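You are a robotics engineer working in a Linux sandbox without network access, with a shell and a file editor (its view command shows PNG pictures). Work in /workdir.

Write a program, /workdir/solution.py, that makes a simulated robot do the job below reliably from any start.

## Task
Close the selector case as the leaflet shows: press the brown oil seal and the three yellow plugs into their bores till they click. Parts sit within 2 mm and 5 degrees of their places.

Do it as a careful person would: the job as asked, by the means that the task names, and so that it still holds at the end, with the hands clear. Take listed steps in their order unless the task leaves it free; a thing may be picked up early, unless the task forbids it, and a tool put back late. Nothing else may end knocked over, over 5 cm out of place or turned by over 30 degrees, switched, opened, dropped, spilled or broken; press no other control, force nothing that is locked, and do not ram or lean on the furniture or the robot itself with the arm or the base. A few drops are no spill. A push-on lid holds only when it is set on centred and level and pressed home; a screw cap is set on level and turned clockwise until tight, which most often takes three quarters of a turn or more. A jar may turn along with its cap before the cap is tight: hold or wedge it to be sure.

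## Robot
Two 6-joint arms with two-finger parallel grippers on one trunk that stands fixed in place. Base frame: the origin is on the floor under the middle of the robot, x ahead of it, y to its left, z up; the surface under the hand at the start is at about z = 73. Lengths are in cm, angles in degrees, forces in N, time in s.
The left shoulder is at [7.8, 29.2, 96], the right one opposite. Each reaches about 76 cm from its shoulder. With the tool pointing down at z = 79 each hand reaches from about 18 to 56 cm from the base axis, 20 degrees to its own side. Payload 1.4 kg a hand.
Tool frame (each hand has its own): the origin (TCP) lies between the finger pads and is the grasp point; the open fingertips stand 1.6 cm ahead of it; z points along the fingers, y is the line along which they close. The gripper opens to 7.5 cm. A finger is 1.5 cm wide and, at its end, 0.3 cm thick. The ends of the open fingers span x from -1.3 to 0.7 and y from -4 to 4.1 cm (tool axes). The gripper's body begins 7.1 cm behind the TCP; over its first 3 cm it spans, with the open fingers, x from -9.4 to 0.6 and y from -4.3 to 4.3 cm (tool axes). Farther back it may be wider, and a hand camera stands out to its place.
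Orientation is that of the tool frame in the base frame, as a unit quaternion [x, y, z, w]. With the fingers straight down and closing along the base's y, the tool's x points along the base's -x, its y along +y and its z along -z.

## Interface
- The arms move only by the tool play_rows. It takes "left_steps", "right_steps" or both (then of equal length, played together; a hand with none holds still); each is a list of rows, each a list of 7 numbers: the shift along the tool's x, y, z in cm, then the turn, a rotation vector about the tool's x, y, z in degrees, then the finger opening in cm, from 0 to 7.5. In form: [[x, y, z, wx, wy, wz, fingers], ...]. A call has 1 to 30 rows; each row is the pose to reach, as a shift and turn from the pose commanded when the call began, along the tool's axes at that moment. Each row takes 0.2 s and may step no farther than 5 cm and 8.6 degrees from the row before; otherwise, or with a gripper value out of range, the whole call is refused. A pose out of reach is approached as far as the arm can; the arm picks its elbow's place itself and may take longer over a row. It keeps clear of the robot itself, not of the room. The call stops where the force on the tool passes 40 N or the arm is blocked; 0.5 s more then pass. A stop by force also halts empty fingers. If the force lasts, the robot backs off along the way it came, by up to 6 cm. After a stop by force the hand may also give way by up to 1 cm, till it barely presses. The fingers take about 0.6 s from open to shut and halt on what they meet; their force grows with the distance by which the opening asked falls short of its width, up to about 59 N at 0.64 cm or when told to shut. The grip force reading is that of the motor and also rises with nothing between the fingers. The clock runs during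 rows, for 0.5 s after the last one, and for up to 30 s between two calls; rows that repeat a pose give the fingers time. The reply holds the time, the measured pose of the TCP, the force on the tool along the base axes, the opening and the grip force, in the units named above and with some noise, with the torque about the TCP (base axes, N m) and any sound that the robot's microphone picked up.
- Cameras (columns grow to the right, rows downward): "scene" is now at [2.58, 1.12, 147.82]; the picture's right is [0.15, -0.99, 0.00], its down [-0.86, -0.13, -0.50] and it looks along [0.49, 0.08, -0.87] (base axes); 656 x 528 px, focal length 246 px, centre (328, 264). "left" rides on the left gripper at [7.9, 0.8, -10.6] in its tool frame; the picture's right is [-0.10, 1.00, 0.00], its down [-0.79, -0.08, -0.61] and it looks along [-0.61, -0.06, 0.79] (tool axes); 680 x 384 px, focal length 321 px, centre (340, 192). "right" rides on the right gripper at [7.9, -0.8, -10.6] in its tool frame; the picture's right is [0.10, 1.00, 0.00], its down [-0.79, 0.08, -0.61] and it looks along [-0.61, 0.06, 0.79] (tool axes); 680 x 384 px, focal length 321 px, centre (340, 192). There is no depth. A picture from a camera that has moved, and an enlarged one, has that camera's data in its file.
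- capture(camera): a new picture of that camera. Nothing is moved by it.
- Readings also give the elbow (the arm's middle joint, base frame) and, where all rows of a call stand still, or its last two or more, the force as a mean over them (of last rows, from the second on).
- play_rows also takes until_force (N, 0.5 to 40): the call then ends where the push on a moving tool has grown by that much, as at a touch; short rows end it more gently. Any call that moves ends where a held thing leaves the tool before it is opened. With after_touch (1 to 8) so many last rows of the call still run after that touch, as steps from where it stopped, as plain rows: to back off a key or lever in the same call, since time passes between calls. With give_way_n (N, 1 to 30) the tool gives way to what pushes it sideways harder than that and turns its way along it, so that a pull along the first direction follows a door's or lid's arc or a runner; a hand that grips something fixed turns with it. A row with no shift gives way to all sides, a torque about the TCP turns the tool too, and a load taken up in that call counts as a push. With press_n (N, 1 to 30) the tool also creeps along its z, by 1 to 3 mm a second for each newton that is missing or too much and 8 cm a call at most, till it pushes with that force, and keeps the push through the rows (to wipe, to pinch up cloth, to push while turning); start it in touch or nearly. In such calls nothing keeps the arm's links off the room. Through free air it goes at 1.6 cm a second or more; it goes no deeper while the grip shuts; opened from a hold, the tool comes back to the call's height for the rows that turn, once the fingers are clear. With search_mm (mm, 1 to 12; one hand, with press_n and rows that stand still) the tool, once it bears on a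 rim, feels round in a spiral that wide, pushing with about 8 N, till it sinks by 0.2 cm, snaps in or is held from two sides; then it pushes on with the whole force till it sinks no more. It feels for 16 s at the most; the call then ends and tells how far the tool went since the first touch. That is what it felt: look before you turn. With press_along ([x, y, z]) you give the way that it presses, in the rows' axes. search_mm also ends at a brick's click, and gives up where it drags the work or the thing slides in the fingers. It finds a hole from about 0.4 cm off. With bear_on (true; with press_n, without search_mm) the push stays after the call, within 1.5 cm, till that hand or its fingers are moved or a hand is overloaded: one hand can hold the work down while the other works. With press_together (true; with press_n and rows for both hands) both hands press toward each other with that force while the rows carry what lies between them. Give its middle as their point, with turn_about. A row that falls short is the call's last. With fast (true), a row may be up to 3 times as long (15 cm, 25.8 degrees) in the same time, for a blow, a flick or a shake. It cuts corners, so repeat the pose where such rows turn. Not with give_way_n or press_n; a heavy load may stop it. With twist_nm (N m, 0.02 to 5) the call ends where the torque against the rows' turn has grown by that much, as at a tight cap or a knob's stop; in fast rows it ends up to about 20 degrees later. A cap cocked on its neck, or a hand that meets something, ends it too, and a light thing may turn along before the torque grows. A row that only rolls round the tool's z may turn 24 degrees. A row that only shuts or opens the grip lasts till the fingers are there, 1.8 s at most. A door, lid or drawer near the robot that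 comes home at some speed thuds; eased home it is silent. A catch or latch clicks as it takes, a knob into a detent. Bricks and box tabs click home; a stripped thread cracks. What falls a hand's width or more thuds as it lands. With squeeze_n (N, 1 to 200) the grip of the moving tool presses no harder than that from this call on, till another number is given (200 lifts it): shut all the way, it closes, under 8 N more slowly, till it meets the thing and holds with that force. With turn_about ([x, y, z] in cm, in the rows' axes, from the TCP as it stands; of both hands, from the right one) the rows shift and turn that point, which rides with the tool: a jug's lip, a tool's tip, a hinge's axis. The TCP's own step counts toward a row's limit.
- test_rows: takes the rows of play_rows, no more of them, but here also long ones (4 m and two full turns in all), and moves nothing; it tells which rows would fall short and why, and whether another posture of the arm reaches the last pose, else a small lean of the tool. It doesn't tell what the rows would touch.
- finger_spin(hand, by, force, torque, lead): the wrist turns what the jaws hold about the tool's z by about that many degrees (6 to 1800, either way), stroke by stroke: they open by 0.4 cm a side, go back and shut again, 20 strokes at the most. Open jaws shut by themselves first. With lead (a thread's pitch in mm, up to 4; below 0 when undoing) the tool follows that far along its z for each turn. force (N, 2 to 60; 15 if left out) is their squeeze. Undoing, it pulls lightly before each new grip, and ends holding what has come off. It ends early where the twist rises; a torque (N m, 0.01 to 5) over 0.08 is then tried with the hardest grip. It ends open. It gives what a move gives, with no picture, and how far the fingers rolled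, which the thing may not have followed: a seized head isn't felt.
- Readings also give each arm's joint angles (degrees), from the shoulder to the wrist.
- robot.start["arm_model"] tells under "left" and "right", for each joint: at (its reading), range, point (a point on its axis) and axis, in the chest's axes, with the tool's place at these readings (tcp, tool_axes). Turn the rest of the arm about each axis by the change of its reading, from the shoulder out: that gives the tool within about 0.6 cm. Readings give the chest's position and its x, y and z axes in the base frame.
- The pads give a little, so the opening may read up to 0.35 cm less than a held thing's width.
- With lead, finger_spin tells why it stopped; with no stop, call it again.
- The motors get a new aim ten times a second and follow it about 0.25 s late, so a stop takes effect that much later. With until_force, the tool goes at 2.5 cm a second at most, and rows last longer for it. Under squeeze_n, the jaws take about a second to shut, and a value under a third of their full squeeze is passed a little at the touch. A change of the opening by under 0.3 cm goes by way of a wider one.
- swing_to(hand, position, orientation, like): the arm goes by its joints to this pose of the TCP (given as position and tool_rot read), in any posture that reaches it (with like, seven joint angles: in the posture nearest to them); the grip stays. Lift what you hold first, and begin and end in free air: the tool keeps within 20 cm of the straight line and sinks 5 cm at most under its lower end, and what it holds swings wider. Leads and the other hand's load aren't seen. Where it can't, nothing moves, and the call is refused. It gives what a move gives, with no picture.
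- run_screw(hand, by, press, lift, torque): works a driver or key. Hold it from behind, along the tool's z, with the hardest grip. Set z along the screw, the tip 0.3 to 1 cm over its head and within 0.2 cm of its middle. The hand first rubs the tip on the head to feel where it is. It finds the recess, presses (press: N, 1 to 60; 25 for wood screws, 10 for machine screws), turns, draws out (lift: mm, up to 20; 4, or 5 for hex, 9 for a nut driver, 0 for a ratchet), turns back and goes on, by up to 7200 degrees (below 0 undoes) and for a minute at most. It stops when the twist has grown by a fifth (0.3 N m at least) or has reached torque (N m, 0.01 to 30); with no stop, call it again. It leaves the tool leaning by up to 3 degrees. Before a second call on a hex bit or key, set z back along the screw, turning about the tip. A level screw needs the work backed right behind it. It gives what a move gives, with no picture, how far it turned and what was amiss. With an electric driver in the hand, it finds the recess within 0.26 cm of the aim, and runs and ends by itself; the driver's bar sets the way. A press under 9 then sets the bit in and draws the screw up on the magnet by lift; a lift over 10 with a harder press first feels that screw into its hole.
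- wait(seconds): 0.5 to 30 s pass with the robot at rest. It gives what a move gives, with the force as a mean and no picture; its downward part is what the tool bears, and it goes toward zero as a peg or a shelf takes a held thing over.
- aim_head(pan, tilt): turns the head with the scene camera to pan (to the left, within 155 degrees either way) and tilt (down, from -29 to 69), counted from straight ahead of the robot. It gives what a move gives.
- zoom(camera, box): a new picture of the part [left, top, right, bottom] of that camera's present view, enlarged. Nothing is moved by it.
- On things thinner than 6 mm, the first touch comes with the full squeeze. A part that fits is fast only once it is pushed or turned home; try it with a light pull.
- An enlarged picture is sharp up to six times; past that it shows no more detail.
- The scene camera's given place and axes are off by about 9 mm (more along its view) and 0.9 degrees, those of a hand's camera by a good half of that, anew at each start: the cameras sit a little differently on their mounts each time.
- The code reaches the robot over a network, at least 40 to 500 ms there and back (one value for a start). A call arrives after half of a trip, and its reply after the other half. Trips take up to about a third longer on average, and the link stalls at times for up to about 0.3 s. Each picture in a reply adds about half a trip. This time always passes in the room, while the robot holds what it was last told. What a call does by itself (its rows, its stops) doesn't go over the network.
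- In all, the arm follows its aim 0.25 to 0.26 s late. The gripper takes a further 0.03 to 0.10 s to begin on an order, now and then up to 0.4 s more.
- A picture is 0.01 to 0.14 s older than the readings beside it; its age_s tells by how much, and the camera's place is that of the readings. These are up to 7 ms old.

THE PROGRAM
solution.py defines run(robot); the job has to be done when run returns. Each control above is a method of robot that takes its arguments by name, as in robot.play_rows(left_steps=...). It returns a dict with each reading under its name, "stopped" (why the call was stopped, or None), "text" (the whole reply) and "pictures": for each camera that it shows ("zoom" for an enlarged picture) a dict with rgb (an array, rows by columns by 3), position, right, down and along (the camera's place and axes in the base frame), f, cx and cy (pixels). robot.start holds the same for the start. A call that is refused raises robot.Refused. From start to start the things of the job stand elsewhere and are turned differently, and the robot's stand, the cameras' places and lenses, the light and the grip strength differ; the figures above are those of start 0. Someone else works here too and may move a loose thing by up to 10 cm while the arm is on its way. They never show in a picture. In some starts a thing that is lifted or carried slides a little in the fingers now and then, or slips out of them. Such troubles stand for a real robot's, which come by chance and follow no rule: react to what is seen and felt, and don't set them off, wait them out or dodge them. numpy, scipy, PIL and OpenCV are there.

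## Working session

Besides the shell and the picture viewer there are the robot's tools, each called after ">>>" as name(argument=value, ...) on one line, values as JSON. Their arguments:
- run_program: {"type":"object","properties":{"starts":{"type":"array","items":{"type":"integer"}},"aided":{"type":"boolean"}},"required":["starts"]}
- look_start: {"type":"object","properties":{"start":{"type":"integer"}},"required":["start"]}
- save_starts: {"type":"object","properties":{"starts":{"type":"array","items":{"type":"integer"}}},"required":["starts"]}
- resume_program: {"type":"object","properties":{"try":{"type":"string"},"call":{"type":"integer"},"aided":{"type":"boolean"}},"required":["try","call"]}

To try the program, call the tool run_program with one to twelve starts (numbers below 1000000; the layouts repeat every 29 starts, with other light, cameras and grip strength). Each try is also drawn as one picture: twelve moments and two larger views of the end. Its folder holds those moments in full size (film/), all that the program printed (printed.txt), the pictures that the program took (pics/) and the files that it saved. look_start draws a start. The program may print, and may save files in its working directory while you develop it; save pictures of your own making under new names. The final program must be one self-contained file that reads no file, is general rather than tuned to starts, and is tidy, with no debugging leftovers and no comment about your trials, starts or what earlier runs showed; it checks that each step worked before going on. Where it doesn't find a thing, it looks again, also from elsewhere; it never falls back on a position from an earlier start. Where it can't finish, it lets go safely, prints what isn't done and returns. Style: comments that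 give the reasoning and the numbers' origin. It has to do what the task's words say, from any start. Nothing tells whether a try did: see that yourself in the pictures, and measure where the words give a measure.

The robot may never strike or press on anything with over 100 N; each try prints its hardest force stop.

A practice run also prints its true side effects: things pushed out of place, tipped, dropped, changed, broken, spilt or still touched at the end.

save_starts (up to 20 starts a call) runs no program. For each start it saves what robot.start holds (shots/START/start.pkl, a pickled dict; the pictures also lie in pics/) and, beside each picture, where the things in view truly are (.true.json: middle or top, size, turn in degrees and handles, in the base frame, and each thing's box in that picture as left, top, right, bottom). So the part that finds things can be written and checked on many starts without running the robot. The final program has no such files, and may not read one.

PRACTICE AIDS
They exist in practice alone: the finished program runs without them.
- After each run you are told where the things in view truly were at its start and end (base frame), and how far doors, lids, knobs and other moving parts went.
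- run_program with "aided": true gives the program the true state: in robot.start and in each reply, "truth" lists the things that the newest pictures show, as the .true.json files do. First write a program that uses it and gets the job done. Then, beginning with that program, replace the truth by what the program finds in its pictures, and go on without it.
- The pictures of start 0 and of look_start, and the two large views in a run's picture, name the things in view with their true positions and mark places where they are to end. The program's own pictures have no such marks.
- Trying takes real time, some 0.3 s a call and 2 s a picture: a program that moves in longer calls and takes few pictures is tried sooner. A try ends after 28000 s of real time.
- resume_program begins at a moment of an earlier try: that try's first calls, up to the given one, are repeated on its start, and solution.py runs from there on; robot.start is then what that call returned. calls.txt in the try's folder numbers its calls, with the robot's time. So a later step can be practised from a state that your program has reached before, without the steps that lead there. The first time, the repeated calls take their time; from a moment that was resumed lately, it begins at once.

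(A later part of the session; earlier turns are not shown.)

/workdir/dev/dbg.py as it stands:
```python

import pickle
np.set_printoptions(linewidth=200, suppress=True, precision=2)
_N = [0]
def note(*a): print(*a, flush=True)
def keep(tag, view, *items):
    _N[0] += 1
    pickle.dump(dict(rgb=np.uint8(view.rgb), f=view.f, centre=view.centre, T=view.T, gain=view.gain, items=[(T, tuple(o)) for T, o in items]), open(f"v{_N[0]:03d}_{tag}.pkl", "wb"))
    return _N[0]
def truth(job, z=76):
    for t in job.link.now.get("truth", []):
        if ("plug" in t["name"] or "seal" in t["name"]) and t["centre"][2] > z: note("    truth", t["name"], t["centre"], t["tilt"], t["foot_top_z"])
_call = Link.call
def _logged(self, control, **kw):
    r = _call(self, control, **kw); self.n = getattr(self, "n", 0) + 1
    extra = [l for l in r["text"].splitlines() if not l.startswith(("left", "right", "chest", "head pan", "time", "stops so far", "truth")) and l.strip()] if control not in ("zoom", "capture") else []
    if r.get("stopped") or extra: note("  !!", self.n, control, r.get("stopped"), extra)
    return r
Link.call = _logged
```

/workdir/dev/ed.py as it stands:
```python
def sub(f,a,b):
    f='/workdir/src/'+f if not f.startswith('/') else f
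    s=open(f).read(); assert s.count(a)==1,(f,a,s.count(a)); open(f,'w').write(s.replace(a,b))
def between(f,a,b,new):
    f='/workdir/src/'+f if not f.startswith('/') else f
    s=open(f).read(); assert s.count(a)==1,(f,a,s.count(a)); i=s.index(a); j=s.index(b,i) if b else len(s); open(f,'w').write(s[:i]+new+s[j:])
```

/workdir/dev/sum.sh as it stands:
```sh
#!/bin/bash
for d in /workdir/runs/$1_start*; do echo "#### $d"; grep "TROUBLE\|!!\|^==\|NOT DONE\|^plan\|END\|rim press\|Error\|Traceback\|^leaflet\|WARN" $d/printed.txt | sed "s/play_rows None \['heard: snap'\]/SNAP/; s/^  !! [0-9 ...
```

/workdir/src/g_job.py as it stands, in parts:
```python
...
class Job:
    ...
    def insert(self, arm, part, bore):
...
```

>>> run_program(starts=[0,2,4,5,6,7], aided=true)

```text
start 0: the program ran to its end; ended at 357 s after 211 calls; force stops 0; side effects: none; picture: runs/015_start0/film.png
truly, at the start (base frame, cm): oil seal middle [33.4, 7.9, 73.6], turned 95.0 degrees; wide bore plug middle [50.1, 20.4, 73.8], turned 8.0 degrees; narrow bore plug middle [51.4, -16.9, 73.8], turned 69.0 degrees; narrow bore plug middle [37.3, -1.7, 73.8], turned -67.0 degrees; star knob middle [47.8, 40.7, 74.0], turned -90.0 degrees; star knob middle [55.3, 40.7, 74.0], turned -90.0 degrees
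truly, at the end (base frame, cm): oil seal middle [53.7, 6.2, 80.5], turned 99.0 degrees; wide bore plug middle [51.7, 0.2, 80.7], turned -13.0 degrees; narrow bore plug middle [51.5, -4.2, 80.6], turned 83.0 degrees; narrow bore plug middle [55.7, -2.4, 80.7], turned -80.0 degrees; star knob middle [47.8, 40.7, 74.0], turned -90.0 degrees
truly, parts that move: yellow tilting fixture turns from 0 (shut) to 40 (open) degrees: -0 at the start, -0 to -0 on the way, -0 at the end
]
  part 90 0.72 0.32 [ 51.93 -17.74  86.07] [ 1.22 -0.01] in tool [ 0.1  -0.    1.01] [-24.28  -0.34 -51.9 ]
  case 91 1.00 0.10 shift [ 0.36 -0.94 -0.43] twist [ 1.48  3.36 -1.95]
  part 92 0.72 0.21 [51.66 -3.88 88.03] [-1.19 -1.5 ] in tool [ 0.11 -0.    1.  ] [-24.25  -0.51 -51.91]
  offset [-0.09  0.93  5.83] tilt 1.9 clicks 1 F [0.3, -0.9, -0.1] [-9.8, -5.8, -1.5]
  case 93 0.99 0.10 shift [ 0.47 -1.3  -0.34] twist [ 1.54  3.46 -1.71]
  part 94 0.68 0.15 [51.87 -5.13 83.59] [-0.06  0.27] in tool [ 0.12 -0.01  0.98] [-24.08  -0.43 -51.99]
  offset [ 0.09 -0.37  1.39] tilt 0.3 clicks 1 F [0.2, -0.7, -0.9] [1.7, 0.1, 3.4]
  case 95 0.96 0.11 shift [ 0.5  -1.3  -0.37] twist [ 1.51  3.41 -1.73]
  part 96 0.69 0.16 [51.87 -4.81 82.58] [-0.06 -0.19] in tool [ 0.11 -0.    0.99] [-24.11  -0.31 -51.98]
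  offset [ 0.09 -0.04  0.38] tilt 0.2 clicks 0 F [0.0, -0.2, 0.0] [1.4, -0.7, 3.4]
  case 97 0.98 0.11 shift [ 0.49 -1.32 -0.35] twist [ 1.56  3.45 -1.78]
  part 98 0.71 0.15 [51.85 -4.77 82.93] [-0.17  0.1 ] in tool [ 0.12 -0.    0.98] [-24.05  -0.4  -52.  ]
  offset [ 0.06 -0.01  0.73] tilt 0.2 clicks 0 F [0.1, 0.2, -0.1] [1.2, 0.1, 3.2]
  case 99 0.97 0.10 shift [ 0.47 -1.3  -0.35] twist [ 1.61  3.46 -1.73]
  part 100 0.70 0.12 [51.86 -4.75 82.77] [-0.2  -0.07] in tool [ 0.11 -0.    0.98] [-24.06  -0.37 -52.  ]
  offset [0.08 0.01 0.57] tilt 0.2 clicks 0 F [0.2, -1.0, 0.4] [0.3, -0.6, 3.3]
 press 7
  case 101 0.92 0.10 shift [ 0.45 -1.34 -0.22] twist [ 1.6   3.42 -1.82]
  part 102 0.70 0.17 [51.81 -4.73 82.  ] [-0.24  0.22] in tool [ 0.12 -0.    0.98] [-24.14  -0.21 -51.96]
  offset [ 0.03  0.02 -0.2 ] tilt 0.3 clicks 0 F [0.4, -1.1, -0.1] [-2.3, -3.1, 9.0]
 press 16
  !! 202 play_rows None ['heard: snap']
    truth oil seal [53.7, 6.2, 80.5] 0 [79.9, 81.1]
    truth wide bore plug [51.7, 0.2, 80.7] 0 [79.8, 81.5]
    truth narrow bore plug [51.5, -4.2, 80.6] 0 [79.8, 81.5]
    truth narrow bore plug [55.7, -2.4, 80.7] 0 [79.8, 81.5]
  case 103 1.00 0.11 shift [ 0.44 -1.32 -0.58] twist [ 1.67  3.71 -1.8 ]
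  part 104 0.94 0.14 [51.8  -4.76 81.45] [-0.17 -0.09] in tool [0.72 0.15 3.93] [-21.12  -1.03 -53.25]
  offset [ 0.02  0.01 -0.75] tilt 0.2 clicks 1 F [-0.2, 0.0, -0.4] [0.6, -1.2, -5.1]
    truth oil seal [53.7, 6.2, 80.5] 0 [79.9, 81.1]
    truth wide bore plug [51.7, 0.2, 80.7] 0 [79.8, 81.5]
    truth narrow bore plug [51.5, -4.2, 80.6] 0 [79.8, 81.5]
    truth narrow bore plug [55.7, -2.4, 80.7] 0 [79.8, 81.5]
END ['seal', 'wide', 'far', 'near'] t=356

start 2: the program ran to its end; ended at 465 s after 329 calls; force stops 1, the hardest at 40 N; side effects: none; picture: runs/015_start2/film.png
truly, at the start (base frame, cm): oil seal middle [50.6, 20.9, 73.6], turned -10.0 degrees; wide bore plug middle [45.1, 0.6, 73.8], turned 1.0 degrees; narrow bore plug middle [46.7, 13.5, 73.8], turned -176.0 degrees; narrow bore plug middle [40.2, 4.4, 73.8], turned -108.0 degrees; star knob middle [52.8, 40.7, 74.0], turned -90.0 degrees; star knob middle [60.3, 40.7, 74.0], turned -90.0 degrees
truly, at the end (base frame, cm): oil seal middle [58.7, 6.2, 80.6], turned -22.0 degrees; wide bore plug middle [56.7, 0.2, 80.7], turned 7.0 degrees; narrow bore plug middle [46.7, 13.5, 73.8], turned -176.0 degrees; narrow bore plug middle [56.5, -4.2, 80.6], turned -121.0 degrees; star knob middle [52.8, 40.7, 74.0], turned -90.0 degrees
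truly, parts that move: yellow tilting fixture turns from 0 (shut) to 40 (open) degrees: -0 at the start, -0 to -0 on the way, -0 at the end
licks 0 F [0.2, -0.1, -0.7] [1.8, 0.3, 3.3]
  case 124 0.89 0.13 shift [-0.88 -0.32 -0.63] twist [ 2.27  5.06 -0.88]
  part 125 0.79 0.15 [55.49 -3.64 82.75] [-0.24  0.03] in tool [ 0.36 -0.01  1.07] [-25.01   0.66 -51.54]
  offset [ 0.06 -0.03  0.55] tilt 0.2 clicks 0 F [0.1, 0.1, 1.1] [-2.9, -2.0, 2.6]
 press 7
  case 126 0.89 0.13 shift [-0.91 -0.33 -0.52] twist [ 2.25  5.05 -0.87]
  part 127 0.81 0.15 [55.45 -3.6  82.03] [-0.    0.13] in tool [ 0.37 -0.01  1.06] [-25.03   0.55 -51.54]
  offset [ 0.01  0.01 -0.17] tilt 0.1 clicks 0 F [-0.2, 0.3, 0.1] [-2.9, -1.5, 7.8]
 press 16
  !! 294 play_rows None ['heard: snap']
    truth oil seal [58.7, 6.2, 80.6] 0 [80.0, 81.2]
    truth wide bore plug [56.7, 0.2, 80.7] 0 [79.8, 81.5]
    truth narrow bore plug [56.5, -4.2, 80.6] 1 [79.8, 81.5]
  case 128 0.93 0.15 shift [-0.9  -0.33 -0.84] twist [ 2.37  5.16 -0.93]
  part 129 0.82 0.28 [55.62 -3.51 81.47] [-0.34 -0.11] in tool [1.5  0.07 4.45] [-23.41  -0.01 -52.3 ]
  offset [ 0.19  0.1  -0.73] tilt 0.4 clicks 1 F [0.9, -0.5, 0.6] [-4.6, -3.7, -3.1]
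    truth oil seal [58.7, 6.2, 80.6] 0 [80.0, 81.2]
    truth wide bore plug [56.7, 0.2, 80.7] 0 [79.8, 81.5]
    truth narrow bore plug [56.5, -4.2, 80.6] 0 [79.8, 81.5]
  case 130 0.97 0.13 shift [-1.74 -0.69 -1.25] twist [ 2.48  5.93 -0.92]
  case 131 0.90 0.13 shift [-1.43 -0.54 -0.97] twist [ 2.27  5.32 -0.99]
  rim err [0.19 0.02 0.67]
 rim press 16
F [ 8.   2.2 13.1]
TROUBLE the right camera does not show the case
    truth oil seal [58.7, 6.2, 80.6] 0 [80.0, 81.2]
    truth wide bore plug [56.7, 0.2, 80.7] 0 [79.8, 81.5]
    truth narrow bore plug [46.7, 13.5, 73.8] 0 [73.0, 74.7]
    truth narrow bore plug [56.5, -4.2, 80.6] 0 [79.8, 81.5]
  case 134 0.97 0.13 shift [-1.35 -0.4  -1.06] twist [ 2.37  5.83 -1.02]
  case 135 0.90 0.13 shift [-1.26 -0.47 -0.94] twist [ 2.31  5.36 -0.89]
  rim err [ 0.07 -0.12  0.77]
  case 136 0.90 0.14 shift [-1.28 -0.49 -0.92] twist [ 2.31  5.32 -0.93]
  rim err [ 0.02 -0.03  0.75]
 rim press 16
F [ 1.1 -0.2 11.2]
  case 138 0.97 0.13 shift [-1.18 -0.45 -0.79] twist [ 2.29  5.01 -0.96]
  part 139 0.86 0.14 [55.56 -3.55 81.43] [-0.56 -0.26] in tool [ 3.46 -0.12  4.84] [-23.68  -0.25 -52.17]
  offset [ 0.13  0.07 -0.77] tilt 0.6 clicks 1 F [0.8, 0.1, -0.4] [-13.8, -8.3, -2.2]
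    truth oil seal [58.7, 6.2, 80.6] 0 [80.0, 81.2]
    truth wide bore plug [56.7, 0.2, 80.7] 0 [79.8, 81.5]
    truth narrow bore plug [56.5, -4.2, 80.6] 0 [79.8, 81.5]
END ['seal', 'wide', 'near'] t=465

start 4: the program ran to its end; ended at 265 s after 194 calls; force stops 0; side effects: none; picture: runs/015_start4/film.png
truly, at the start (base frame, cm): oil seal middle [36.9, 8.5, 73.6], turned 57.0 degrees; wide bore plug middle [64.5, 15.9, 73.8], turned 83.0 degrees; narrow bore plug middle [54.7, -29.1, 73.8], turned 54.0 degrees; narrow bore plug middle [43.1, -20.8, 73.8], turned -33.0 degrees; star knob middle [47.8, 35.7, 74.0], turned -90.0 degrees
truly, at the end (base frame, cm): oil seal middle [36.9, 8.5, 73.6], turned 57.0 degrees; wide bore plug middle [64.5, 15.9, 73.8], turned 83.0 degrees; narrow bore plug middle [51.5, -9.2, 80.7], turned 77.0 degrees; narrow bore plug middle [55.7, -7.4, 80.6], turned -22.0 degrees; star knob middle [47.8, 35.7, 74.0], turned -90.0 degrees; star knob middle [55.3, 35.7, 74.0], turned -90.0 degrees
t 100 0.94 0.15 [ 54.8  -29.62  74.36] [0.07 0.83] in tool [0.16 0.04 1.07] [-24.27   0.64 -51.9 ]
  grasp err [-0.04 -0.03 -0.  ]
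  width 2.31 60.0
  part 101 0.70 0.14 [ 54.83 -29.65  74.35] [0.07 0.86] in tool [0.15 0.01 1.04] [-24.41   0.63 -51.83]
  part 102 0.74 0.15 [ 54.56 -29.65  85.67] [1.38 0.69] in tool [0.15 0.01 1.04] [-24.41   0.53 -51.84]
  case 103 1.00 0.10 shift [-0.12 -0.24 -0.54] twist [ 1.02  4.3  -1.02]
  part 104 0.73 0.18 [51.47 -8.46 88.17] [-1.67 -0.86] in tool [0.14 0.01 1.05] [-24.44   0.5  -51.82]
  offset [0.22 0.46 5.97] tilt 1.9 clicks 1 F [0.9, -0.7, 0.4] [-7.8, -3.9, -1.0]
  case 105 1.00 0.09 shift [-0.08 -0.5  -0.45] twist [ 1.02  4.29 -0.72]
  part 106 0.65 0.28 [51.53 -9.16 83.84] [-0.08 -0.26] in tool [0.13 0.01 1.06] [-24.32   0.48 -51.88]
  offset [ 0.23 -0.26  1.64] tilt 0.3 clicks 1 F [0.2, -0.4, 0.5] [1.3, -0.6, 3.9]
  case 107 0.99 0.10 shift [-0.06 -0.52 -0.43] twist [ 1.04  4.32 -0.81]
  part 108 0.67 0.16 [51.22 -8.97 82.66] [0.06 0.09] in tool [0.14 0.01 1.05] [-24.33   0.52 -51.87]
  offset [-0.08 -0.08  0.46] tilt 0.1 clicks 0 F [1.1, -0.2, -0.3] [-1.0, -1.6, 3.3]
  case 109 0.99 0.10 shift [-0.07 -0.51 -0.41] twist [ 1.09  4.29 -0.74]
  part 110 0.67 0.18 [51.22 -8.95 82.55] [0.3  0.13] in tool [0.14 0.01 1.05] [-24.32   0.46 -51.88]
  offset [-0.09 -0.05  0.35] tilt 0.3 clicks 0 F [0.8, -0.8, 0.0] [-0.3, -1.3, 3.6]
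  case 111 0.98 0.09 shift [-0.09 -0.51 -0.48] twist [ 1.08  4.39 -0.8 ]
  part 112 0.66 0.17 [51.33 -8.84 82.49] [ 0.01 -0.11] in tool [0.14 0.01 1.05] [-24.32   0.45 -51.87]
  offset [0.03 0.06 0.29] tilt 0.1 clicks 0 F [0.1, -0.5, -0.2] [-1.8, -1.6, 2.0]
 press 7
  case 113 0.97 0.09 shift [-0.08 -0.54 -0.26] twist [ 1.06  4.25 -0.77]
  part 114 0.68 0.19 [51.34 -8.87 81.99] [0.13 0.15] in tool [0.14 0.01 1.05] [-24.34   0.46 -51.87]
  offset [ 0.04  0.02 -0.21] tilt 0.2 clicks 0 F [1.0, 0.0, -0.1] [-3.8, -2.9, 10.0]
 press 16
  !! 186 play_rows None ['heard: snap']
    truth narrow bore plug [51.5, -9.2, 80.6] 1 [79.8, 81.5]
    truth narrow bore plug [55.7, -7.4, 80.6] 0 [79.8, 81.5]
  case 115 0.99 0.11 shift [-0.15 -0.46 -0.65] twist [ 1.1   4.54 -0.87]
  part 116 0.89 0.14 [51.37 -8.86 81.49] [-0.2  -0.06] in tool [ 1.21 -0.04  5.11] [-21.66   0.32 -53.04]
  offset [ 0.07  0.04 -0.71] tilt 0.2 clicks 1 F [0.8, -0.2, 0.1] [-0.1, 0.4, -4.3]
    truth narrow bore plug [51.5, -9.2, 80.7] 0 [79.8, 81.5]
    truth narrow bore plug [55.7, -7.4, 80.6] 0 [79.8, 81.5]
END ['far', 'near'] t=265

start 5: the program ran to its end; ended at 755 s after 622 calls; force stops 0; side effects: none; picture: runs/015_start5/film.png
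truly, at the start (base frame, cm): oil seal middle [35.5, -15.7, 73.6], turned -157.0 degrees; wide bore plug middle [23.5, -26.9, 73.8], turned -27.0 degrees; narrow bore plug middle [44.4, -46.6, 73.8], turned -78.0 degrees; narrow bore plug middle [55.9, -38.4, 73.8], turned -32.0 degrees; star knob middle [62.6, -5.0, 74.0], turned -135.0 degrees
truly, at the end (base frame, cm): oil seal middle [42.4, -33.6, 80.5], turned 172.0 degrees; wide bore plug middle [36.7, -36.4, 80.7], turned -120.0 degrees; narrow bore plug middle [44.4, -46.6, 73.8], turned -78.0 degrees; narrow bore plug middle [33.4, -39.4, 80.6], turned -82.0 degrees
[79.9, 81.1]
    truth wide bore plug [36.7, -36.4, 80.7] 0 [79.8, 81.5]
    truth narrow bore plug [33.4, -39.4, 80.6] 0 [79.8, 81.5]
  case 265 0.99 0.12 shift [ 0.25  1.46 -0.19] twist [ 0.05  2.97 -2.1 ]
  case 266 0.98 0.10 shift [ 0.27  1.42 -0.15] twist [-0.06  2.91 -2.04]
  rim err [ 0.11 -0.08  0.84]
 rim press 28
F [-8.1  1.2 30.3]
  case 268 1.00 0.10 shift [ 0.3   1.38 -0.22] twist [-0.05  2.81 -2.03]
  part 269 0.87 0.13 [ 34.12 -38.54  81.51] [-0.74  0.13] in tool [1.43 0.04 5.14] [-18.68  -0.05 -54.16]
  offset [ 0.25 -0.08 -0.69] tilt 0.8 clicks 1 F [0.0, 0.3, 0.8] [-0.4, -1.5, -3.2]
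    truth oil seal [42.4, -33.6, 80.5] 0 [79.9, 81.1]
    truth wide bore plug [36.7, -36.4, 80.7] 0 [79.8, 81.5]
    truth narrow bore plug [33.4, -39.4, 80.6] 0 [79.8, 81.5]
TROUBLE the narrow plug did not click
    truth oil seal [42.4, -33.6, 80.5] 0 [79.9, 81.1]
    truth wide bore plug [36.7, -36.4, 80.7] 0 [79.8, 81.5]
    truth narrow bore plug [44.4, -46.6, 73.8] 0 [73.0, 74.7]
    truth narrow bore plug [33.4, -39.4, 80.6] 0 [79.8, 81.5]
  case 270 1.00 0.11 shift [ 0.25  1.51 -0.18] twist [-0.04  3.   -2.26]
  case 271 0.98 0.10 shift [ 0.27  1.42 -0.15] twist [-0.12  2.93 -1.97]
  rim err [ 0.11 -0.08  0.9 ]
 rim press 16
F [-5.5  0.2 18.3]
  case 273 0.99 0.10 shift [ 0.25  1.4  -0.24] twist [-0.03  3.01 -2.01]
  part 274 0.86 0.12 [ 34.09 -38.52  81.5 ] [-0.68  0.14] in tool [1.46 0.06 4.94] [-18.66  -0.08 -54.17]
  offset [ 0.21 -0.06 -0.7 ] tilt 0.7 clicks 1 F [0.3, 0.7, 0.2] [0.7, -1.2, -2.5]
    truth oil seal [42.4, -33.6, 80.5] 0 [79.9, 81.1]
    truth wide bore plug [36.7, -36.4, 80.7] 0 [79.8, 81.5]
    truth narrow bore plug [33.4, -39.4, 80.6] 0 [79.8, 81.5]
  case 275 0.99 0.10 shift [ 0.23  1.34 -0.22] twist [ 0.11  2.93 -1.94]
  case 276 0.98 0.08 shift [ 0.27  1.42 -0.15] twist [-0.11  2.96 -2.08]
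  rim err [-0.07  0.11  0.83]
  case 277 0.98 0.09 shift [ 0.27  1.4  -0.14] twist [-0.06  2.94 -2.01]
  rim err [-0.    0.02  0.79]
 rim press 22
F [-5.8  0.9 25.5]
  case 279 0.99 0.11 shift [ 0.22  1.4  -0.24] twist [-0.04  2.99 -1.99]
  part 280 0.86 0.12 [ 34.04 -38.51  81.5 ] [-0.59  0.15] in tool [ 1.2  -0.03  5.1 ] [-18.55  -0.26 -54.21]
  offset [ 0.16 -0.05 -0.7 ] tilt 0.6 clicks 1 F [0.6, 0.9, 0.4] [0.4, 0.3, -3.9]
    truth oil seal [42.4, -33.6, 80.5] 0 [79.9, 81.1]
    truth wide bore plug [36.7, -36.4, 80.7] 0 [79.8, 81.5]
    truth narrow bore plug [33.4, -39.4, 80.6] 0 [79.8, 81.5]
END ['seal', 'wide', 'far', 'near'] t=755

start 6: the program ran to its end; ended at 339 s after 201 calls; force stops 0; side effects: none; picture: runs/015_start6/film.png
truly, at the start (base frame, cm): oil seal middle [35.9, -7.4, 73.6], turned 77.0 degrees; wide bore plug middle [51.7, 14.8, 73.8], turned 99.0 degrees; narrow bore plug middle [52.2, -34.0, 73.8], turned -158.0 degrees; narrow bore plug middle [56.6, -24.9, 73.8], turned 154.0 degrees; star knob middle [47.8, 30.7, 74.0], turned -90.0 degrees; leaflet middle [73.4, -4.7, 86.3], turned -84.0 degrees
truly, at the end (base frame, cm): oil seal middle [53.7, -3.8, 80.5], turned 70.0 degrees; wide bore plug middle [51.7, 14.8, 73.8], turned 99.0 degrees; narrow bore plug middle [55.7, -12.4, 80.6], turned -133.0 degrees; narrow bore plug middle [51.5, -14.2, 80.6], turned 127.0 degrees; star knob middle [47.8, 30.7, 74.0], turned -90.0 degrees; yellow tilting fixture middle [53.1, 51.8, 79.5], turned to -0.0 degrees (shut 0.0, open 40.0); star knob middle [55.3, 30.7, 74.0], turned -90.0 degrees
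truly, parts that move: yellow tilting fixture turns from 0 (shut) to 40 (open) degrees: -0 at the start, -0 to -0 on the way, -0 at the end
-1.49] in tool [ 0.8  -0.11  2.43] [-23.38  -1.13 -52.3 ]
  grasp err [-0.03  0.1   1.5 ]
  part 92 0.96 0.11 [ 57.36 -26.32  74.53] [ 0.34 -1.34] in tool [ 0.08 -0.04  1.01] [-23.49  -1.38 -52.24]
  grasp err [-0.09  0.05 -0.09]
  width 2.36 49.4
  part 93 0.72 0.12 [ 57.31 -26.3   74.53] [ 0.44 -1.37] in tool [ 0.07 -0.02  0.97] [-23.52  -1.43 -52.23]
  part 94 0.72 0.22 [ 57.32 -26.3   85.5 ] [ 1.72 -1.36] in tool [ 0.05 -0.01  1.  ] [-23.44  -1.36 -52.26]
  case 95 0.99 0.12 shift [ 0.52 -1.3   0.39] twist [ 0.98 -1.1   0.97]
  part 96 0.67 0.23 [ 51.62 -15.35  85.92] [2.65 0.57] in tool [ 0.07 -0.02  0.98] [-23.61  -1.26 -52.19]
  offset [-0.76  0.55  3.72] tilt 2.7 clicks 1 F [-0.8, -0.2, -0.7] [10.2, 3.9, 0.2]
  case 97 0.96 0.09 shift [ 0.65 -1.57  0.51] twist [ 0.99 -1.22  1.34]
  part 98 0.71 0.20 [ 52.6  -16.18  83.92] [-0.33 -0.49] in tool [ 0.05 -0.01  1.01] [-23.44  -1.42 -52.26]
  offset [ 0.31 -0.26  1.72] tilt 0.6 clicks 1 F [-0.7, -0.8, -1.4] [-0.4, -1.0, 4.6]
  case 99 0.97 0.10 shift [ 0.66 -1.55  0.5 ] twist [ 1.03 -1.25  1.26]
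  part 100 0.70 0.17 [ 52.4  -15.89  82.64] [-0.12 -0.05] in tool [ 0.05 -0.01  1.  ] [-23.4   -1.27 -52.28]
  offset [0.1  0.02 0.44] tilt 0.1 clicks 0 F [-0.3, -0.6, 0.1] [1.6, -1.7, 3.4]
  case 101 0.97 0.09 shift [ 0.67 -1.55  0.49] twist [ 0.96 -1.27  1.29]
  part 102 0.68 0.18 [ 52.36 -15.89  82.65] [ 0.04 -0.11] in tool [ 0.06 -0.02  0.99] [-23.42  -1.22 -52.27]
  offset [0.06 0.02 0.45] tilt 0.1 clicks 0 F [-0.7, -0.5, 0.2] [-0.1, -0.4, 3.0]
 press 7
  case 103 0.97 0.09 shift [ 0.66 -1.58  0.52] twist [ 1.05 -1.32  1.33]
  part 104 0.73 0.16 [ 52.33 -15.9   81.95] [-0.27  0.06] in tool [ 0.06 -0.02  0.98] [-23.44  -1.15 -52.27]
  offset [ 0.04  0.01 -0.25] tilt 0.3 clicks 0 F [-0.5, -0.2, -0.4] [-2.2, -1.5, 8.8]
 press 16
  !! 193 play_rows None ['heard: snap']
    truth oil seal [53.7, -3.8, 80.5] 0 [79.9, 81.1]
    truth narrow bore plug [55.7, -12.4, 80.6] 0 [79.8, 81.5]
    truth narrow bore plug [51.5, -14.2, 80.6] 0 [79.8, 81.5]
  case 105 0.98 0.11 shift [ 0.52 -1.6   0.37] twist [ 1.15 -0.93  1.29]
  part 106 0.84 0.19 [ 52.3  -15.92  81.47] [-0.44 -0.08] in tool [1.12 0.44 5.36] [-20.6   -2.5  -53.41]
  offset [ 0.01 -0.01 -0.72] tilt 0.4 clicks 1 F [-0.4, -0.4, -0.8] [-0.7, -0.7, -4.2]
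    truth oil seal [53.7, -3.8, 80.5] 0 [79.9, 81.1]
    truth narrow bore plug [55.7, -12.4, 80.6] 0 [79.8, 81.5]
    truth narrow bore plug [51.5, -14.2, 80.6] 0 [79.8, 81.5]
END ['seal', 'far', 'near'] t=338

start 7: the program ran to its end; ended at 336 s after 245 calls; force stops 0; side effects: none; picture: runs/015_start7/film.png
truly, at the start (base frame, cm): oil seal middle [42.6, 22.8, 73.6], turned 23.0 degrees; wide bore plug middle [64.9, 16.2, 73.8], turned 76.0 degrees; narrow bore plug middle [55.2, -20.2, 73.8], turned -19.0 degrees; narrow bore plug middle [53.0, -30.9, 73.8], turned 37.0 degrees; star knob middle [47.8, 35.7, 74.0], turned -90.0 degrees; star knob middle [55.3, 35.7, 74.0], turned -90.0 degrees
truly, at the end (base frame, cm): oil seal middle [53.7, 1.2, 80.5], turned 2.0 degrees; wide bore plug middle [64.9, 16.2, 73.8], turned 76.0 degrees; narrow bore plug middle [51.5, -9.2, 80.6], turned -5.0 degrees; narrow bore plug middle [55.7, -7.4, 80.6], turned 62.0 degrees; star knob middle [47.8, 35.7, 74.0], turned -90.0 degrees; star knob middle [55.3, 35.7, 74.0], turned -90.0 degrees
truly, parts that move: yellow tilting fixture turns from 0 (shut) to 40 (open) degrees: -0 at the start, -0 to -0 on the way, -0 at the end
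dth 2.35 57.0
  part 106 0.73 0.10 [ 46.97 -20.16  74.37] [0.06 0.67] in tool [ 0.06 -0.01  0.97] [-24.     0.52 -52.02]
  part 107 0.69 0.19 [ 46.68 -20.21  86.27] [0.99 0.75] in tool [ 0.04 -0.01  0.99] [-23.94   0.51 -52.05]
  case 108 0.99 0.11 shift [-2.47  1.77 -0.16] twist [ 0.52  2.74 -3.54]
  part 109 0.68 0.24 [49.03 -6.86 87.96] [-1.5  -0.68] in tool [ 0.02 -0.    1.01] [-23.83   0.42 -52.1 ]
  offset [-0.05  0.46  5.76] tilt 1.6 clicks 1 F [0.8, -0.2, 0.8] [-9.6, -3.4, -2.5]
  case 110 0.97 0.11 shift [-2.34  1.49 -0.14] twist [ 0.53  2.75 -3.23]
  part 111 0.70 0.19 [49.17 -7.54 83.59] [0.32 0.09] in tool [ 0.03 -0.01  1.  ] [-23.84   0.44 -52.1 ]
  offset [ 0.03 -0.25  1.39] tilt 0.3 clicks 1 F [1.6, 0.2, 0.6] [-0.8, -1.4, 2.6]
  case 112 0.95 0.10 shift [-2.32  1.49 -0.12] twist [ 0.5   2.69 -3.31]
  part 113 0.73 0.14 [49.13 -7.11 82.71] [-0.31  0.01] in tool [ 0.03 -0.01  1.  ] [-23.83   0.36 -52.1 ]
  offset [0.   0.18 0.51] tilt 0.3 clicks 0 F [1.0, -0.5, 0.0] [-0.3, -0.7, 3.4]
  case 114 0.95 0.10 shift [-2.31  1.48 -0.13] twist [ 0.51  2.71 -3.29]
  part 115 0.75 0.15 [49.15 -7.41 82.7 ] [ 0.07 -0.03] in tool [ 0.03 -0.01  1.  ] [-23.85   0.33 -52.1 ]
  offset [ 0.02 -0.12  0.5 ] tilt 0.1 clicks 0 F [1.2, 0.1, 0.5] [0.7, -1.4, 2.6]
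  case 116 0.94 0.10 shift [-2.31  1.51 -0.15] twist [ 0.51  2.65 -3.24]
  part 117 0.72 0.15 [49.16 -7.26 82.37] [-0.02 -0.04] in tool [ 0.03 -0.01  1.  ] [-23.84   0.34 -52.1 ]
  offset [0.02 0.03 0.17] tilt 0.0 clicks 0 F [1.4, -0.4, 0.6] [1.8, -1.8, 3.1]
 press 7
  case 118 0.95 0.11 shift [-2.32  1.48 -0.04] twist [ 0.54  2.66 -3.23]
  part 119 0.69 0.17 [49.16 -7.27 82.  ] [-0.26  0.01] in tool [ 0.04 -0.01  0.99] [-23.84   0.32 -52.1 ]
  offset [ 0.03  0.02 -0.2 ] tilt 0.3 clicks 0 F [0.5, 0.8, 0.5] [-1.0, -2.6, 9.8]
 press 16
  !! 236 play_rows None ['heard: snap']
    truth oil seal [53.7, 1.2, 80.5] 0 [79.9, 81.1]
    truth narrow bore plug [51.5, -9.2, 80.6] 0 [79.8, 81.5]
    truth narrow bore plug [55.7, -7.4, 80.6] 0 [79.8, 81.5]
  case 120 0.99 0.12 shift [-2.42  1.46 -0.3 ] twist [ 0.64  2.99 -3.27]
  part 121 0.89 0.13 [49.18 -7.27 81.5 ] [-0.32 -0.1 ] in tool [ 0.79 -0.28  5.  ] [-20.7    0.16 -53.43]
  offset [ 0.06  0.02 -0.7 ] tilt 0.3 clicks 1 F [1.1, -0.6, -0.1] [-0.3, -0.7, -3.2]
    truth oil seal [53.7, 1.2, 80.5] 0 [79.9, 81.1]
    truth narrow bore plug [51.5, -9.2, 80.6] 0 [79.8, 81.5]
    truth narrow bore plug [55.7, -7.4, 80.6] 0 [79.8, 81.5]
END ['seal', 'far', 'near'] t=336
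```

```bash
cd /workdir; dev/sum.sh 015; python - <<'E'
import sys; sys.path.insert(0,'/workdir/dev')
from ed import *
sub('/workdir/dev/dbg.py','def note(*a): print(*a, flush=True)','_print = print\ndef note(*a):\n    with open("log.txt", "a") as f: _print(*a, file=f)\ndef print(*a):\n    note(*a); _print(*a)')
sub('/workdir/dev/sum.sh','printed.txt','log.txt')
E
```

```text
#### /workdir/runs/015_start0
leaflet 1.00 [-9.29 17.13 -6.71] case [53.88  0.57 80.5 ] [  0.    -0.   -89.91]
== oil seal seal t=7|plan left (-39.3, 25, True) cost 0.4 gap 6.0|TROUBLE the left camera does not show the oil seal where it should be|plan left (-27.8, 25, True) cost 0.4 gap 3.7| rim press 16|SNAP
== wide plug wide t=151|plan left (-12.7, 25, True) cost 0.5 gap 3.3|SNAP
== narrow plug far t=212|plan right (15.2, 25, True) cost 0.5 gap 3.5|plan right (41.3, 25, True) cost 0.4 gap 6.0|SNAP
== narrow plug near t=283|plan right (15.2, 25, True) cost 0.5 gap 3.5|SNAP|END ['seal', 'wide', 'far', 'near'] t=356|
#### /workdir/runs/015_start2
leaflet 1.00 [-10.01  10.93  -6.53] case [57.48  1.75 80.5 ] [  0.     0.   -89.32]
== oil seal seal t=5|plan left (-11.0, 25, True) cost 0.4 gap 3.2|  !! 47 play_rows stopped in row 6 (left hand): the force on the tool passed its limit at 40 N (the readings are from after the stop); the commanded pose is now the measured one ['stopped in row 6 (left hand): the force on the tool passed its limit at 40 N (th|TROUBLE the left arm was stopped: stopped in row 6 (left hand): the force on the tool passed its limit at 40 N (the readings are from after the stop); the commanded pose is now the measured one|plan left (-47.5, 25, True) cost 0.5 gap 3.3|SNAP
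== wide plug wide t=141|plan left (-37.3, 30, True) cost 1.0 gap 2.5|SNAP
== narrow plug far t=187|plan right (38.2, 30, True) cost 1.6 gap 2.2|plan right (46.6, 30, True) cost 1.0 gap 5.6|TROUBLE the right camera does not show the case|plan right (38.2, 30, True) cost 1.6 gap 2.2|plan right (38.6, 30, True) cost 0.9 gap 5.6|TROUBLE the right camera does not show the case|plan right (38.2, 30, True) cost 1.6 gap 2.2|plan right (38.6, 30, True) cost 0.9 gap 5.6|TROUBLE the right camera does not show the case|plan right (38.2, 30, True) cost 1.6 gap 2.2|plan right (38.6, 30, True) cost 0.9 gap 5.6|TROUBLE the right camera does not show the case|NOT DONE narrow plug far
== narrow plug near t=373|plan right (28.2, 25, True) cost 1.3 gap 2.3|plan right (38.6, 25, True) cost 0.4 gap 6.6|SNAP| rim press 16|TROUBLE the right camera does not show the case| rim press 16|END ['seal', 'wide', 'near'] t=465|
#### /workdir/runs/015_start4
leaflet 1.00 [-2.3  16.63 -6.53] case [53.37 -3.55 80.5 ] [ -0.    -0.   -89.67]
== oil seal seal t=5|plan left (-34.7, 25, True) cost 0.4 gap 6.3|TROUBLE the left camera does not show the oil seal where it should be|plan left (-34.7, 25, True) cost 0.4 gap 6.3|TROUBLE the left camera does not show the oil seal where it should be|plan left (-34.7, 25, True) cost 0.4 gap 6.3|TROUBLE the left camera does not show the oil seal where it should be|plan left (-34.7, 25, True) cost 0.4 gap 6.3|TROUBLE the left camera does not show the oil seal where it should be|NOT DONE oil seal seal
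== wide plug wide t=78|plan left (-13.1, 35, True) cost 1.6 gap 4.4|TROUBLE the left camera does not show the wide plug where it should be|plan left (-13.1, 35, True) cost 1.6 gap 4.4|TROUBLE the left camera does not show the wide plug where it should be|plan left (-13.1, 35, True) cost 1.6 gap 4.4|TROUBLE the left camera does not show the wide plug where it should be|plan left (-13.1, 35, True) cost 1.6 gap 4.4|TROUBLE the left camera does not show the wide plug where it should be|NOT DONE wide plug wide
== narrow plug far t=131|plan right (1.3, 25, True) cost 0.5 gap 6.7|plan right (14.1, 25, True) cost 0.4 gap 3.7|SNAP
== narrow plug near t=204|plan right (1.3, 25, True) cost 0.5 gap 6.7|SNAP|END ['far', 'near'] t=265|
#### /workdir/runs/015_start5
leaflet 0.88 [10.94 18.54 -6.64] case [ 39.13 -36.11  80.5 ] [   0.      0.   -134.24]
== oil seal seal t=6|plan right (27.4, 25, True) cost 0.3 gap 5.6| rim press 16|SNAP| rim press 22| rim press 28|TROUBLE the oil seal did not click| rim press 16| rim press 22| rim press 28|TROUBLE the oil seal did not click| rim press 16| rim press 22| rim press 28|TROUBLE the oil seal did not click| rim press 16| rim press 22| rim press 28|TROUBLE the oil seal did not click|NOT DONE oil seal seal
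== wide plug wide t=265|plan right (82.6, 25, True) cost 2.5 gap 2.9|SNAP| rim press 16| rim press 22| rim press 28
== narrow plug far t=357|plan right (31.9, 25, True) cost 1.8 gap 2.5|plan right (-21.7, 5, True) cost 3.9 gap 1.7|SNAP| rim press 16| rim press 22| rim press 28|TROUBLE the narrow plug did not click| rim press 16| rim press 22| rim press 28|TROUBLE the narrow plug did not click| rim press 16| rim press 22| rim press 28|TROUBLE the narrow plug did not click| rim press 16| rim press 22| rim press 28|TROUBLE the narrow plug did not click|NOT DONE narrow plug far
== narrow plug near t=598|plan right (-17.0, 25, True) cost 5.2 gap 0.6|  !! 503 play_rows None ['heard: pop']|SNAP| rim press 16| rim press 22| rim press 28|TROUBLE the narrow plug did not click| rim press 16| rim press 22| rim press 28|TROUBLE the narrow plug did not click| rim press 16| rim press 22|END ['seal', 'wide', 'far', 'near'] t=755|
#### /workdir/runs/015_start6
leaflet 0.96 [-3.3  10.08 -6.66] case [ 54.4  -10.58  80.5 ] [ -0.     0.   -89.98]
== oil seal seal t=8|plan right (34.3, 25, True) cost 0.4 gap 6.3| rim press 16|SNAP
== wide plug wide t=125|plan left (-19.7, 35, True) cost 1.5 gap 4.4|TROUBLE the left camera does not show the wide plug where it should be|plan left (-19.7, 35, True) cost 1.5 gap 4.4|TROUBLE the left camera does not show the wide plug where it should be|plan left (-19.7, 35, True) cost 1.5 gap 4.4|TROUBLE the left camera does not show the wide plug where it should be|plan left (-19.7, 35, True) cost 1.5 gap 4.4|TROUBLE the left camera does not show the wide plug where it should be|NOT DONE wide plug wide
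== narrow plug far t=196|plan right (43.6, 25, True) cost 1.8 gap 2.2|plan right (-7.1, 25, True) cost 0.5 gap 5.6|SNAP
== narrow plug near t=271|plan right (43.6, 25, True) cost 1.8 gap 2.2|SNAP|END ['seal', 'far', 'near'] t=338|
#### /workdir/runs/015_start7
leaflet 1.00 [ 9.72 14.27 -6.52] case [51.09 -1.9  80.5 ] [  0.     0.   -88.46]
== oil seal seal t=6|plan left (-9.1, 25, True) cost 0.3 gap 6.3| rim press 16|SNAP
== wide plug wide t=110|plan left (-11.5, 25, True) cost 0.6 gap 4.9|TROUBLE a pose is out of reach|plan left (-11.5, 25, True) cost 0.6 gap 4.9|TROUBLE a pose is out of reach|plan left (-11.5, 25, True) cost 0.6 gap 4.9|TROUBLE a pose is out of reach|plan left (-11.5, 25, True) cost 0.6 gap 4.9|TROUBLE a pose is out of reach|NOT DONE wide plug wide
== narrow plug far t=197|plan right (34.0, 25, True) cost 1.2 gap 2.2|plan right (1.2, 25, True) cost 0.5 gap 6.2|SNAP
== narrow plug near t=255|plan right (34.0, 25, True) cost 1.2 gap 2.2|TROUBLE the right camera does not show the narrow plug where it should be|plan right (13.5, 25, True) cost 0.4 gap 3.5|SNAP|END ['seal', 'far', 'near'] t=336|
```

```bash
cd /workdir; sed -n 18,40p runs/015_start2/printed.txt | cut -c1-170; grep -n -B6 -m1 "does not show the case" runs/015_start2/printed.txt | cut -c1-170; echo; sed -n 2,12p runs/015_start4/printed.txt | cut -c1-170;  grep -n -B7 -m1 "does not show the wide" runs/015_start6/printed.txt | cut -c1-170;  grep -n -B7 -m1 "out of reach" runs/015_start7/printed.txt | cut -c1-170
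```

```text
  part 15 0.70 0.27 [58.4   7.   88.67] [-2.84  1.1 ] in tool [0.31 0.   1.13] [-24.88  -0.19 -51.61]
  offset [0.94 0.13 6.97] tilt 3.0 clicks 0 F [0.9, -0.5, 2.5] [-0.8, 0.1, 0.8]
  case 16 0.96 0.10 shift [-1.2   0.72  0.09] twist [-0.96 -0.17  0.38]
  part 17 0.71 0.30 [57.39  6.97 82.66] [ 0.69 -0.24] in tool [0.32 0.   1.11] [-24.84  -0.17 -51.63]
  offset [-0.15  0.12  0.96] tilt 0.7 clicks 0 F [15.6, -6.0, -0.7] [-1.0, 0.3, 0.2]
  case 18 0.91 0.09 shift [-1.16  0.75  0.27] twist [-0.94 -0.42  0.36]
  part 19 0.76 0.29 [57.43  6.95 82.03] [0.29 0.  ] in tool [0.31 0.   1.12] [-24.9   -0.13 -51.6 ]
  offset [-0.1   0.1   0.33] tilt 0.3 clicks 0 F [-5.6, 3.6, 1.0] [-0.7, -0.2, 0.8]
  case 20 0.91 0.10 shift [-1.15  0.75  0.27] twist [-0.96 -0.41  0.34]
  part 21 0.74 0.32 [57.49  6.93 82.04] [0.34 0.01] in tool [0.31 0.   1.12] [-24.95  -0.09 -51.58]
  offset [-0.04  0.09  0.34] tilt 0.3 clicks 0 F [-0.6, 1.3, 2.8] [-1.2, 0.4, 0.4]
  case 22 0.91 0.09 shift [-1.16  0.75  0.28] twist [-0.95 -0.4   0.33]
  part 23 0.71 0.34 [57.5   6.91 82.04] [0.2  0.04] in tool [0.32 0.   1.12] [-24.95  -0.14 -51.58]
  offset [-0.03  0.06  0.34] tilt 0.2 clicks 0 F [-1.7, 1.6, 1.7] [-1.7, 2.0, -0.3]
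 press 7
  case 24 0.93 0.09 shift [-1.16  0.76  0.34] twist [-0.97 -0.42  0.37]
  part 25 0.66 0.25 [57.62  6.82 81.48] [-0.47  0.23] in tool [0.32 0.01 1.11] [-24.74  -0.15 -51.68]
  offset [ 0.1  -0.04 -0.22] tilt 0.5 clicks 0 F [6.2, -1.8, 8.6] [-0.3, 0.8, 0.2]
 press 16
  !! 47 play_rows stopped in row 6 (left hand): the force on the tool passed its limit at 40 N (the readings are from after the stop); the commanded pose is now the measu
TROUBLE the left arm was stopped: stopped in row 6 (left hand): the force on the tool passed its limit at 40 N (the readings are from after the stop); the commanded pose 
    truth oil seal [58.7, 6.2, 80.6] 1 [80.0, 81.2]
    truth wide bore plug [45.1, 0.6, 73.8] 0 [73.0, 74.7]
116-  grasp err [-0.   -0.04  1.63]
117-  part 75 0.90 0.13 [38.13  5.35 74.7 ] [-0.13  0.33] in tool [0.16 0.08 1.11] [-28.98   0.38 -49.42]
118-  grasp err [-0.01 -0.09  0.01]
119-  width 2.33 52.7
120-  part 76 0.73 0.14 [38.17  5.29 74.71] [-0.05  0.61] in tool [ 0.14 -0.01  1.06] [-29.17   0.33 -49.31]
121-  part 77 0.77 0.14 [38.09  5.03 85.98] [1.08 1.65] in tool [ 0.14 -0.01  1.07] [-29.12   0.29 -49.34]
122:TROUBLE the right camera does not show the case

== oil seal seal t=5
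scene 1 wide plug 0.92 0.18 [64.37 16.49 74.41] in case [-19.91  10.87  -5.8 ]
scene 4 narrow plug 0.94 0.17 [ 54.87 -28.98  74.33] in case [25.29  1.09 -5.8 ]
scene 6 narrow plug 0.94 0.14 [ 43.05 -20.76  74.35] in case [ 17.05 -10.61  -5.8 ]
scene 7 oil seal 0.96 0.13 [36.47  8.82 74.32] in case [-12.49 -16.77  -6.3 ]
plan left (-34.744497288622796, 25, True) cost 0.4 gap 6.3
  case 8 1.00 0.07 shift [ 0.51 -1.17  3.4 ] twist [ 1.77 -8.53 -2.34]
  part 9 0.00 9.00 [36.53  8.84 74.2 ] [ 0. -0.] in tool [-1.78  0.26 13.73] [-21.51  -1.08 -53.1 ]
TROUBLE the left camera does not show the oil seal where it should be
    truth oil seal [36.9, 8.5, 73.6] 0 [73.0, 74.2]
    truth narrow bore plug [54.7, -29.1, 73.8] 0 [73.0, 74.7]
55-== wide plug wide t=125
56-scene 35 narrow plug 0.96 0.14 [ 57.71 -26.84  74.28] in case [16.11  2.99 -5.8 ]
57-scene 36 wide plug 0.95 0.13 [52.54 13.28 74.64] in case [-23.84  -1.9   -5.8 ]
58-scene 39 narrow plug 0.91 0.14 [ 53.16 -36.02  74.41] in case [25.3  -1.45 -5.8 ]
59-plan left (-19.795808709311096, 35, True) cost 1.5 gap 4.4
60-  case 40 0.99 0.12 shift [ 1.36 -4.    3.96] twist [  0.06 -10.28   0.11]
61-  part 41 0.17 0.50 [52.12 12.01 78.04] [-2.84  4.38] in tool [-2.86 -1.92 10.01] [-26.33   3.63 -50.76]
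62:TROUBLE the left camera does not show the wide plug where it should be
61-scene 38 wide plug 0.92 0.21 [62.15 18.63 74.38] in case [-20.15  11.33  -5.8 ]
62-scene 41 narrow plug 0.95 0.14 [ 53.41 -18.28  74.32] in case [16.34  1.61 -5.8 ]
63-scene 43 narrow plug 0.95 0.16 [ 51.44 -29.21  74.26] in case [27.12 -0.68 -5.8 ]
64-plan left (-11.584810779553013, 25, True) cost 0.6 gap 4.9
65-  part 44 0.89 0.16 [62.39 18.55 74.52] [-0.52  0.27] in tool [-1.14 -1.42 14.51] [-22.29   0.69 -52.78]
66-  part 45 0.95 0.13 [62.7  18.36 74.9 ] [-0.19 -0.1 ] in tool [ 0.37 -0.3   2.19] [-23.93  -0.08 -52.06]
67-  grasp err [-0.32  0.29  1.1 ]
68:TROUBLE a pose is out of reach
```

```bash
cd /workdir; sed -n 2,48p runs/015_start5/printed.txt | cut -c1-170; grep -A8 "== narrow plug near" runs/015_start5/printed.txt | cut -c1-170
```

```text
== oil seal seal t=6
scene 2 narrow plug 0.90 0.17 [ 56.87 -37.42  74.04] in case [-11.31  13.08  -5.8 ]
scene 4 narrow plug 0.90 0.16 [ 45.37 -45.95  73.97] in case [ 2.7  10.75 -5.8 ]
scene 5 oil seal 0.97 0.10 [ 35.66 -14.58  74.26] in case [-13.02 -17.48  -6.3 ]
scene 6 wide plug 0.95 0.13 [ 23.65 -26.01  74.75] in case [  3.56 -18.11  -5.8 ]
plan right (27.43551200017739, 25, True) cost 0.3 gap 5.6
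  case 8 0.99 0.12 shift [ 0.19  1.34 -0.11] twist [ 0.33  2.88 -2.31]
  part 9 0.94 0.24 [ 35.67 -13.5   74.43] [-0.26 -0.91] in tool [-0.66  1.83 14.07] [-21.99  -0.87 -52.9 ]
  part 10 0.95 0.22 [ 35.55 -13.53  74.37] [-0.06 -0.77] in tool [ 0.49 -0.05  2.34] [-23.15  -0.71 -52.41]
  grasp err [-0.24  0.06  1.16]
  part 11 0.87 0.21 [ 35.52 -13.55  74.34] [ 0.06 -0.7 ] in tool [ 0.16 -0.08  1.  ] [-23.84  -0.54 -52.1 ]
  grasp err [-0.01  0.08 -0.21]
  part 12 0.91 0.21 [ 35.54 -13.54  74.35] [ 0.04 -0.73] in tool [0.25 0.03 1.21] [-23.8   -0.33 -52.12]
  grasp err [-0.01 -0.03  0.03]
  width 3.87 51.2
  part 13 0.89 0.21 [ 35.52 -13.55  74.36] [-0.08 -0.56] in tool [ 0.27 -0.    1.17] [-23.76  -0.38 -52.14]
  part 14 0.85 0.24 [ 35.54 -13.78  86.24] [ 0.28 -0.42] in tool [ 0.26 -0.    1.18] [-23.69  -0.43 -52.17]
  case 15 0.61 0.07 shift [ 0.2   1.13 -0.21] twist [ 0.58  2.97 -2.03]
  part 16 0.79 0.22 [ 42.67 -32.95  86.72] [-0.61  0.24] in tool [ 0.26 -0.    1.19] [-23.92  -0.34 -52.06]
  offset [-0.07 -0.43  5.02] tilt 0.7 clicks 0 F [-0.2, -1.8, 1.6] [-6.2, 0.9, -1.4]
  case 17 0.88 0.13 shift [ 0.2   1.14 -0.18] twist [ 0.19  2.75 -2.2 ]
  part 18 0.83 0.24 [ 42.8  -32.45  83.28] [ 0.01 -0.24] in tool [ 0.25 -0.    1.2 ] [-23.92  -0.35 -52.06]
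  offset [0.05 0.09 1.58] tilt 0.2 clicks 0 F [-0.3, -0.1, 1.9] [1.0, -0.8, 3.7]
  case 19 0.90 0.12 shift [ 0.21  1.14 -0.16] twist [ 0.14  2.83 -2.12]
  part 20 0.83 0.22 [ 42.72 -32.49  82.07] [ 0.16 -0.1 ] in tool [ 0.25 -0.    1.2 ] [-23.91  -0.34 -52.07]
  offset [-0.03  0.04  0.37] tilt 0.2 clicks 0 F [0.0, -0.5, 1.1] [0.1, -0.9, 3.7]
 press 7
  case 21 0.95 0.12 shift [ 0.22  1.14 -0.09] twist [ 0.16  2.83 -2.12]
  part 22 0.78 0.22 [ 42.83 -32.51  81.19] [ 0.13 -0.04] in tool [ 0.24 -0.    1.2 ] [-23.95  -0.38 -52.05]
  offset [ 0.08  0.02 -0.51] tilt 0.1 clicks 0 F [0.3, -0.3, 1.6] [-2.7, -1.1, 10.8]
 press 16
    truth oil seal [42.4, -33.6, 80.6] 0 [80.0, 81.2]
  case 23 0.95 0.12 shift [ 0.2   1.15 -0.  ] twist [ 0.18  2.81 -2.25]
  part 24 0.74 0.25 [ 42.83 -32.51  81.18] [ 0.08 -0.03] in tool [ 0.24 -0.    1.2 ] [-23.96  -0.4  -52.04]
  offset [ 0.08  0.02 -0.52] tilt 0.1 clicks 0 F [0.1, 0.5, 1.1] [-6.2, -1.2, 19.9]
  case 25 0.87 0.10 shift [ 0.24  1.12 -0.27] twist [ 0.4   2.77 -2.17]
  part 26 0.80 0.20 [ 42.96 -32.58  81.27] [-0.46  0.02] in tool [0.98 0.36 4.1 ] [-22.68  -1.22 -52.6 ]
  offset [ 0.22 -0.05 -0.43] tilt 0.5 clicks 0 F [0.3, -0.6, 1.9] [0.3, -0.8, -3.9]
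    truth oil seal [42.3, -33.6, 80.6] 0 [80.0, 81.2]
  case 27 0.59 0.07 shift [ 0.21  1.18 -0.12] twist [ 0.69  2.8  -2.19]
  case 28 0.92 0.11 shift [ 0.23  1.16 -0.08] twist [ 0.19  2.79 -2.12]
  rim err [ 0.09 -0.11  0.85]
  case 29 0.93 0.11 shift [ 0.2   1.14 -0.07] twist [ 0.26  2.79 -2.15]
  rim err [ 0.07 -0.03  0.87]
 rim press 16
  !! 60 play_rows None ['heard: snap']
F [-6.2 -0.6 18.1]
== narrow plug near t=598
scene 224 narrow plug 0.95 0.10 [ 38.74 -40.67  80.47] in case [3.53 1.59 1.7 ]
plan right (-17.02711420840742, 25, True) cost 5.2 gap 0.6
  part 225 0.94 0.17 [ 38.44 -40.21  81.35] [-0.93  0.04] in tool [-0.28  0.14 15.39] [-22.59  -0.3  -52.65]
  part 226 0.85 0.11 [ 38.21 -40.17  81.47] [-0.18  0.16] in tool [ 0.97 -0.03  2.2 ] [-23.84   0.03 -52.1 ]
  grasp err [0.22 0.04 1.36]
  part 227 0.78 0.09 [ 38.25 -40.16  81.47] [-0.2   0.12] in tool [ 0.16 -0.    0.99] [-23.93   0.31 -52.06]
  grasp err [-0.   -0.   -0.07]
  width 2.33 50.6
```

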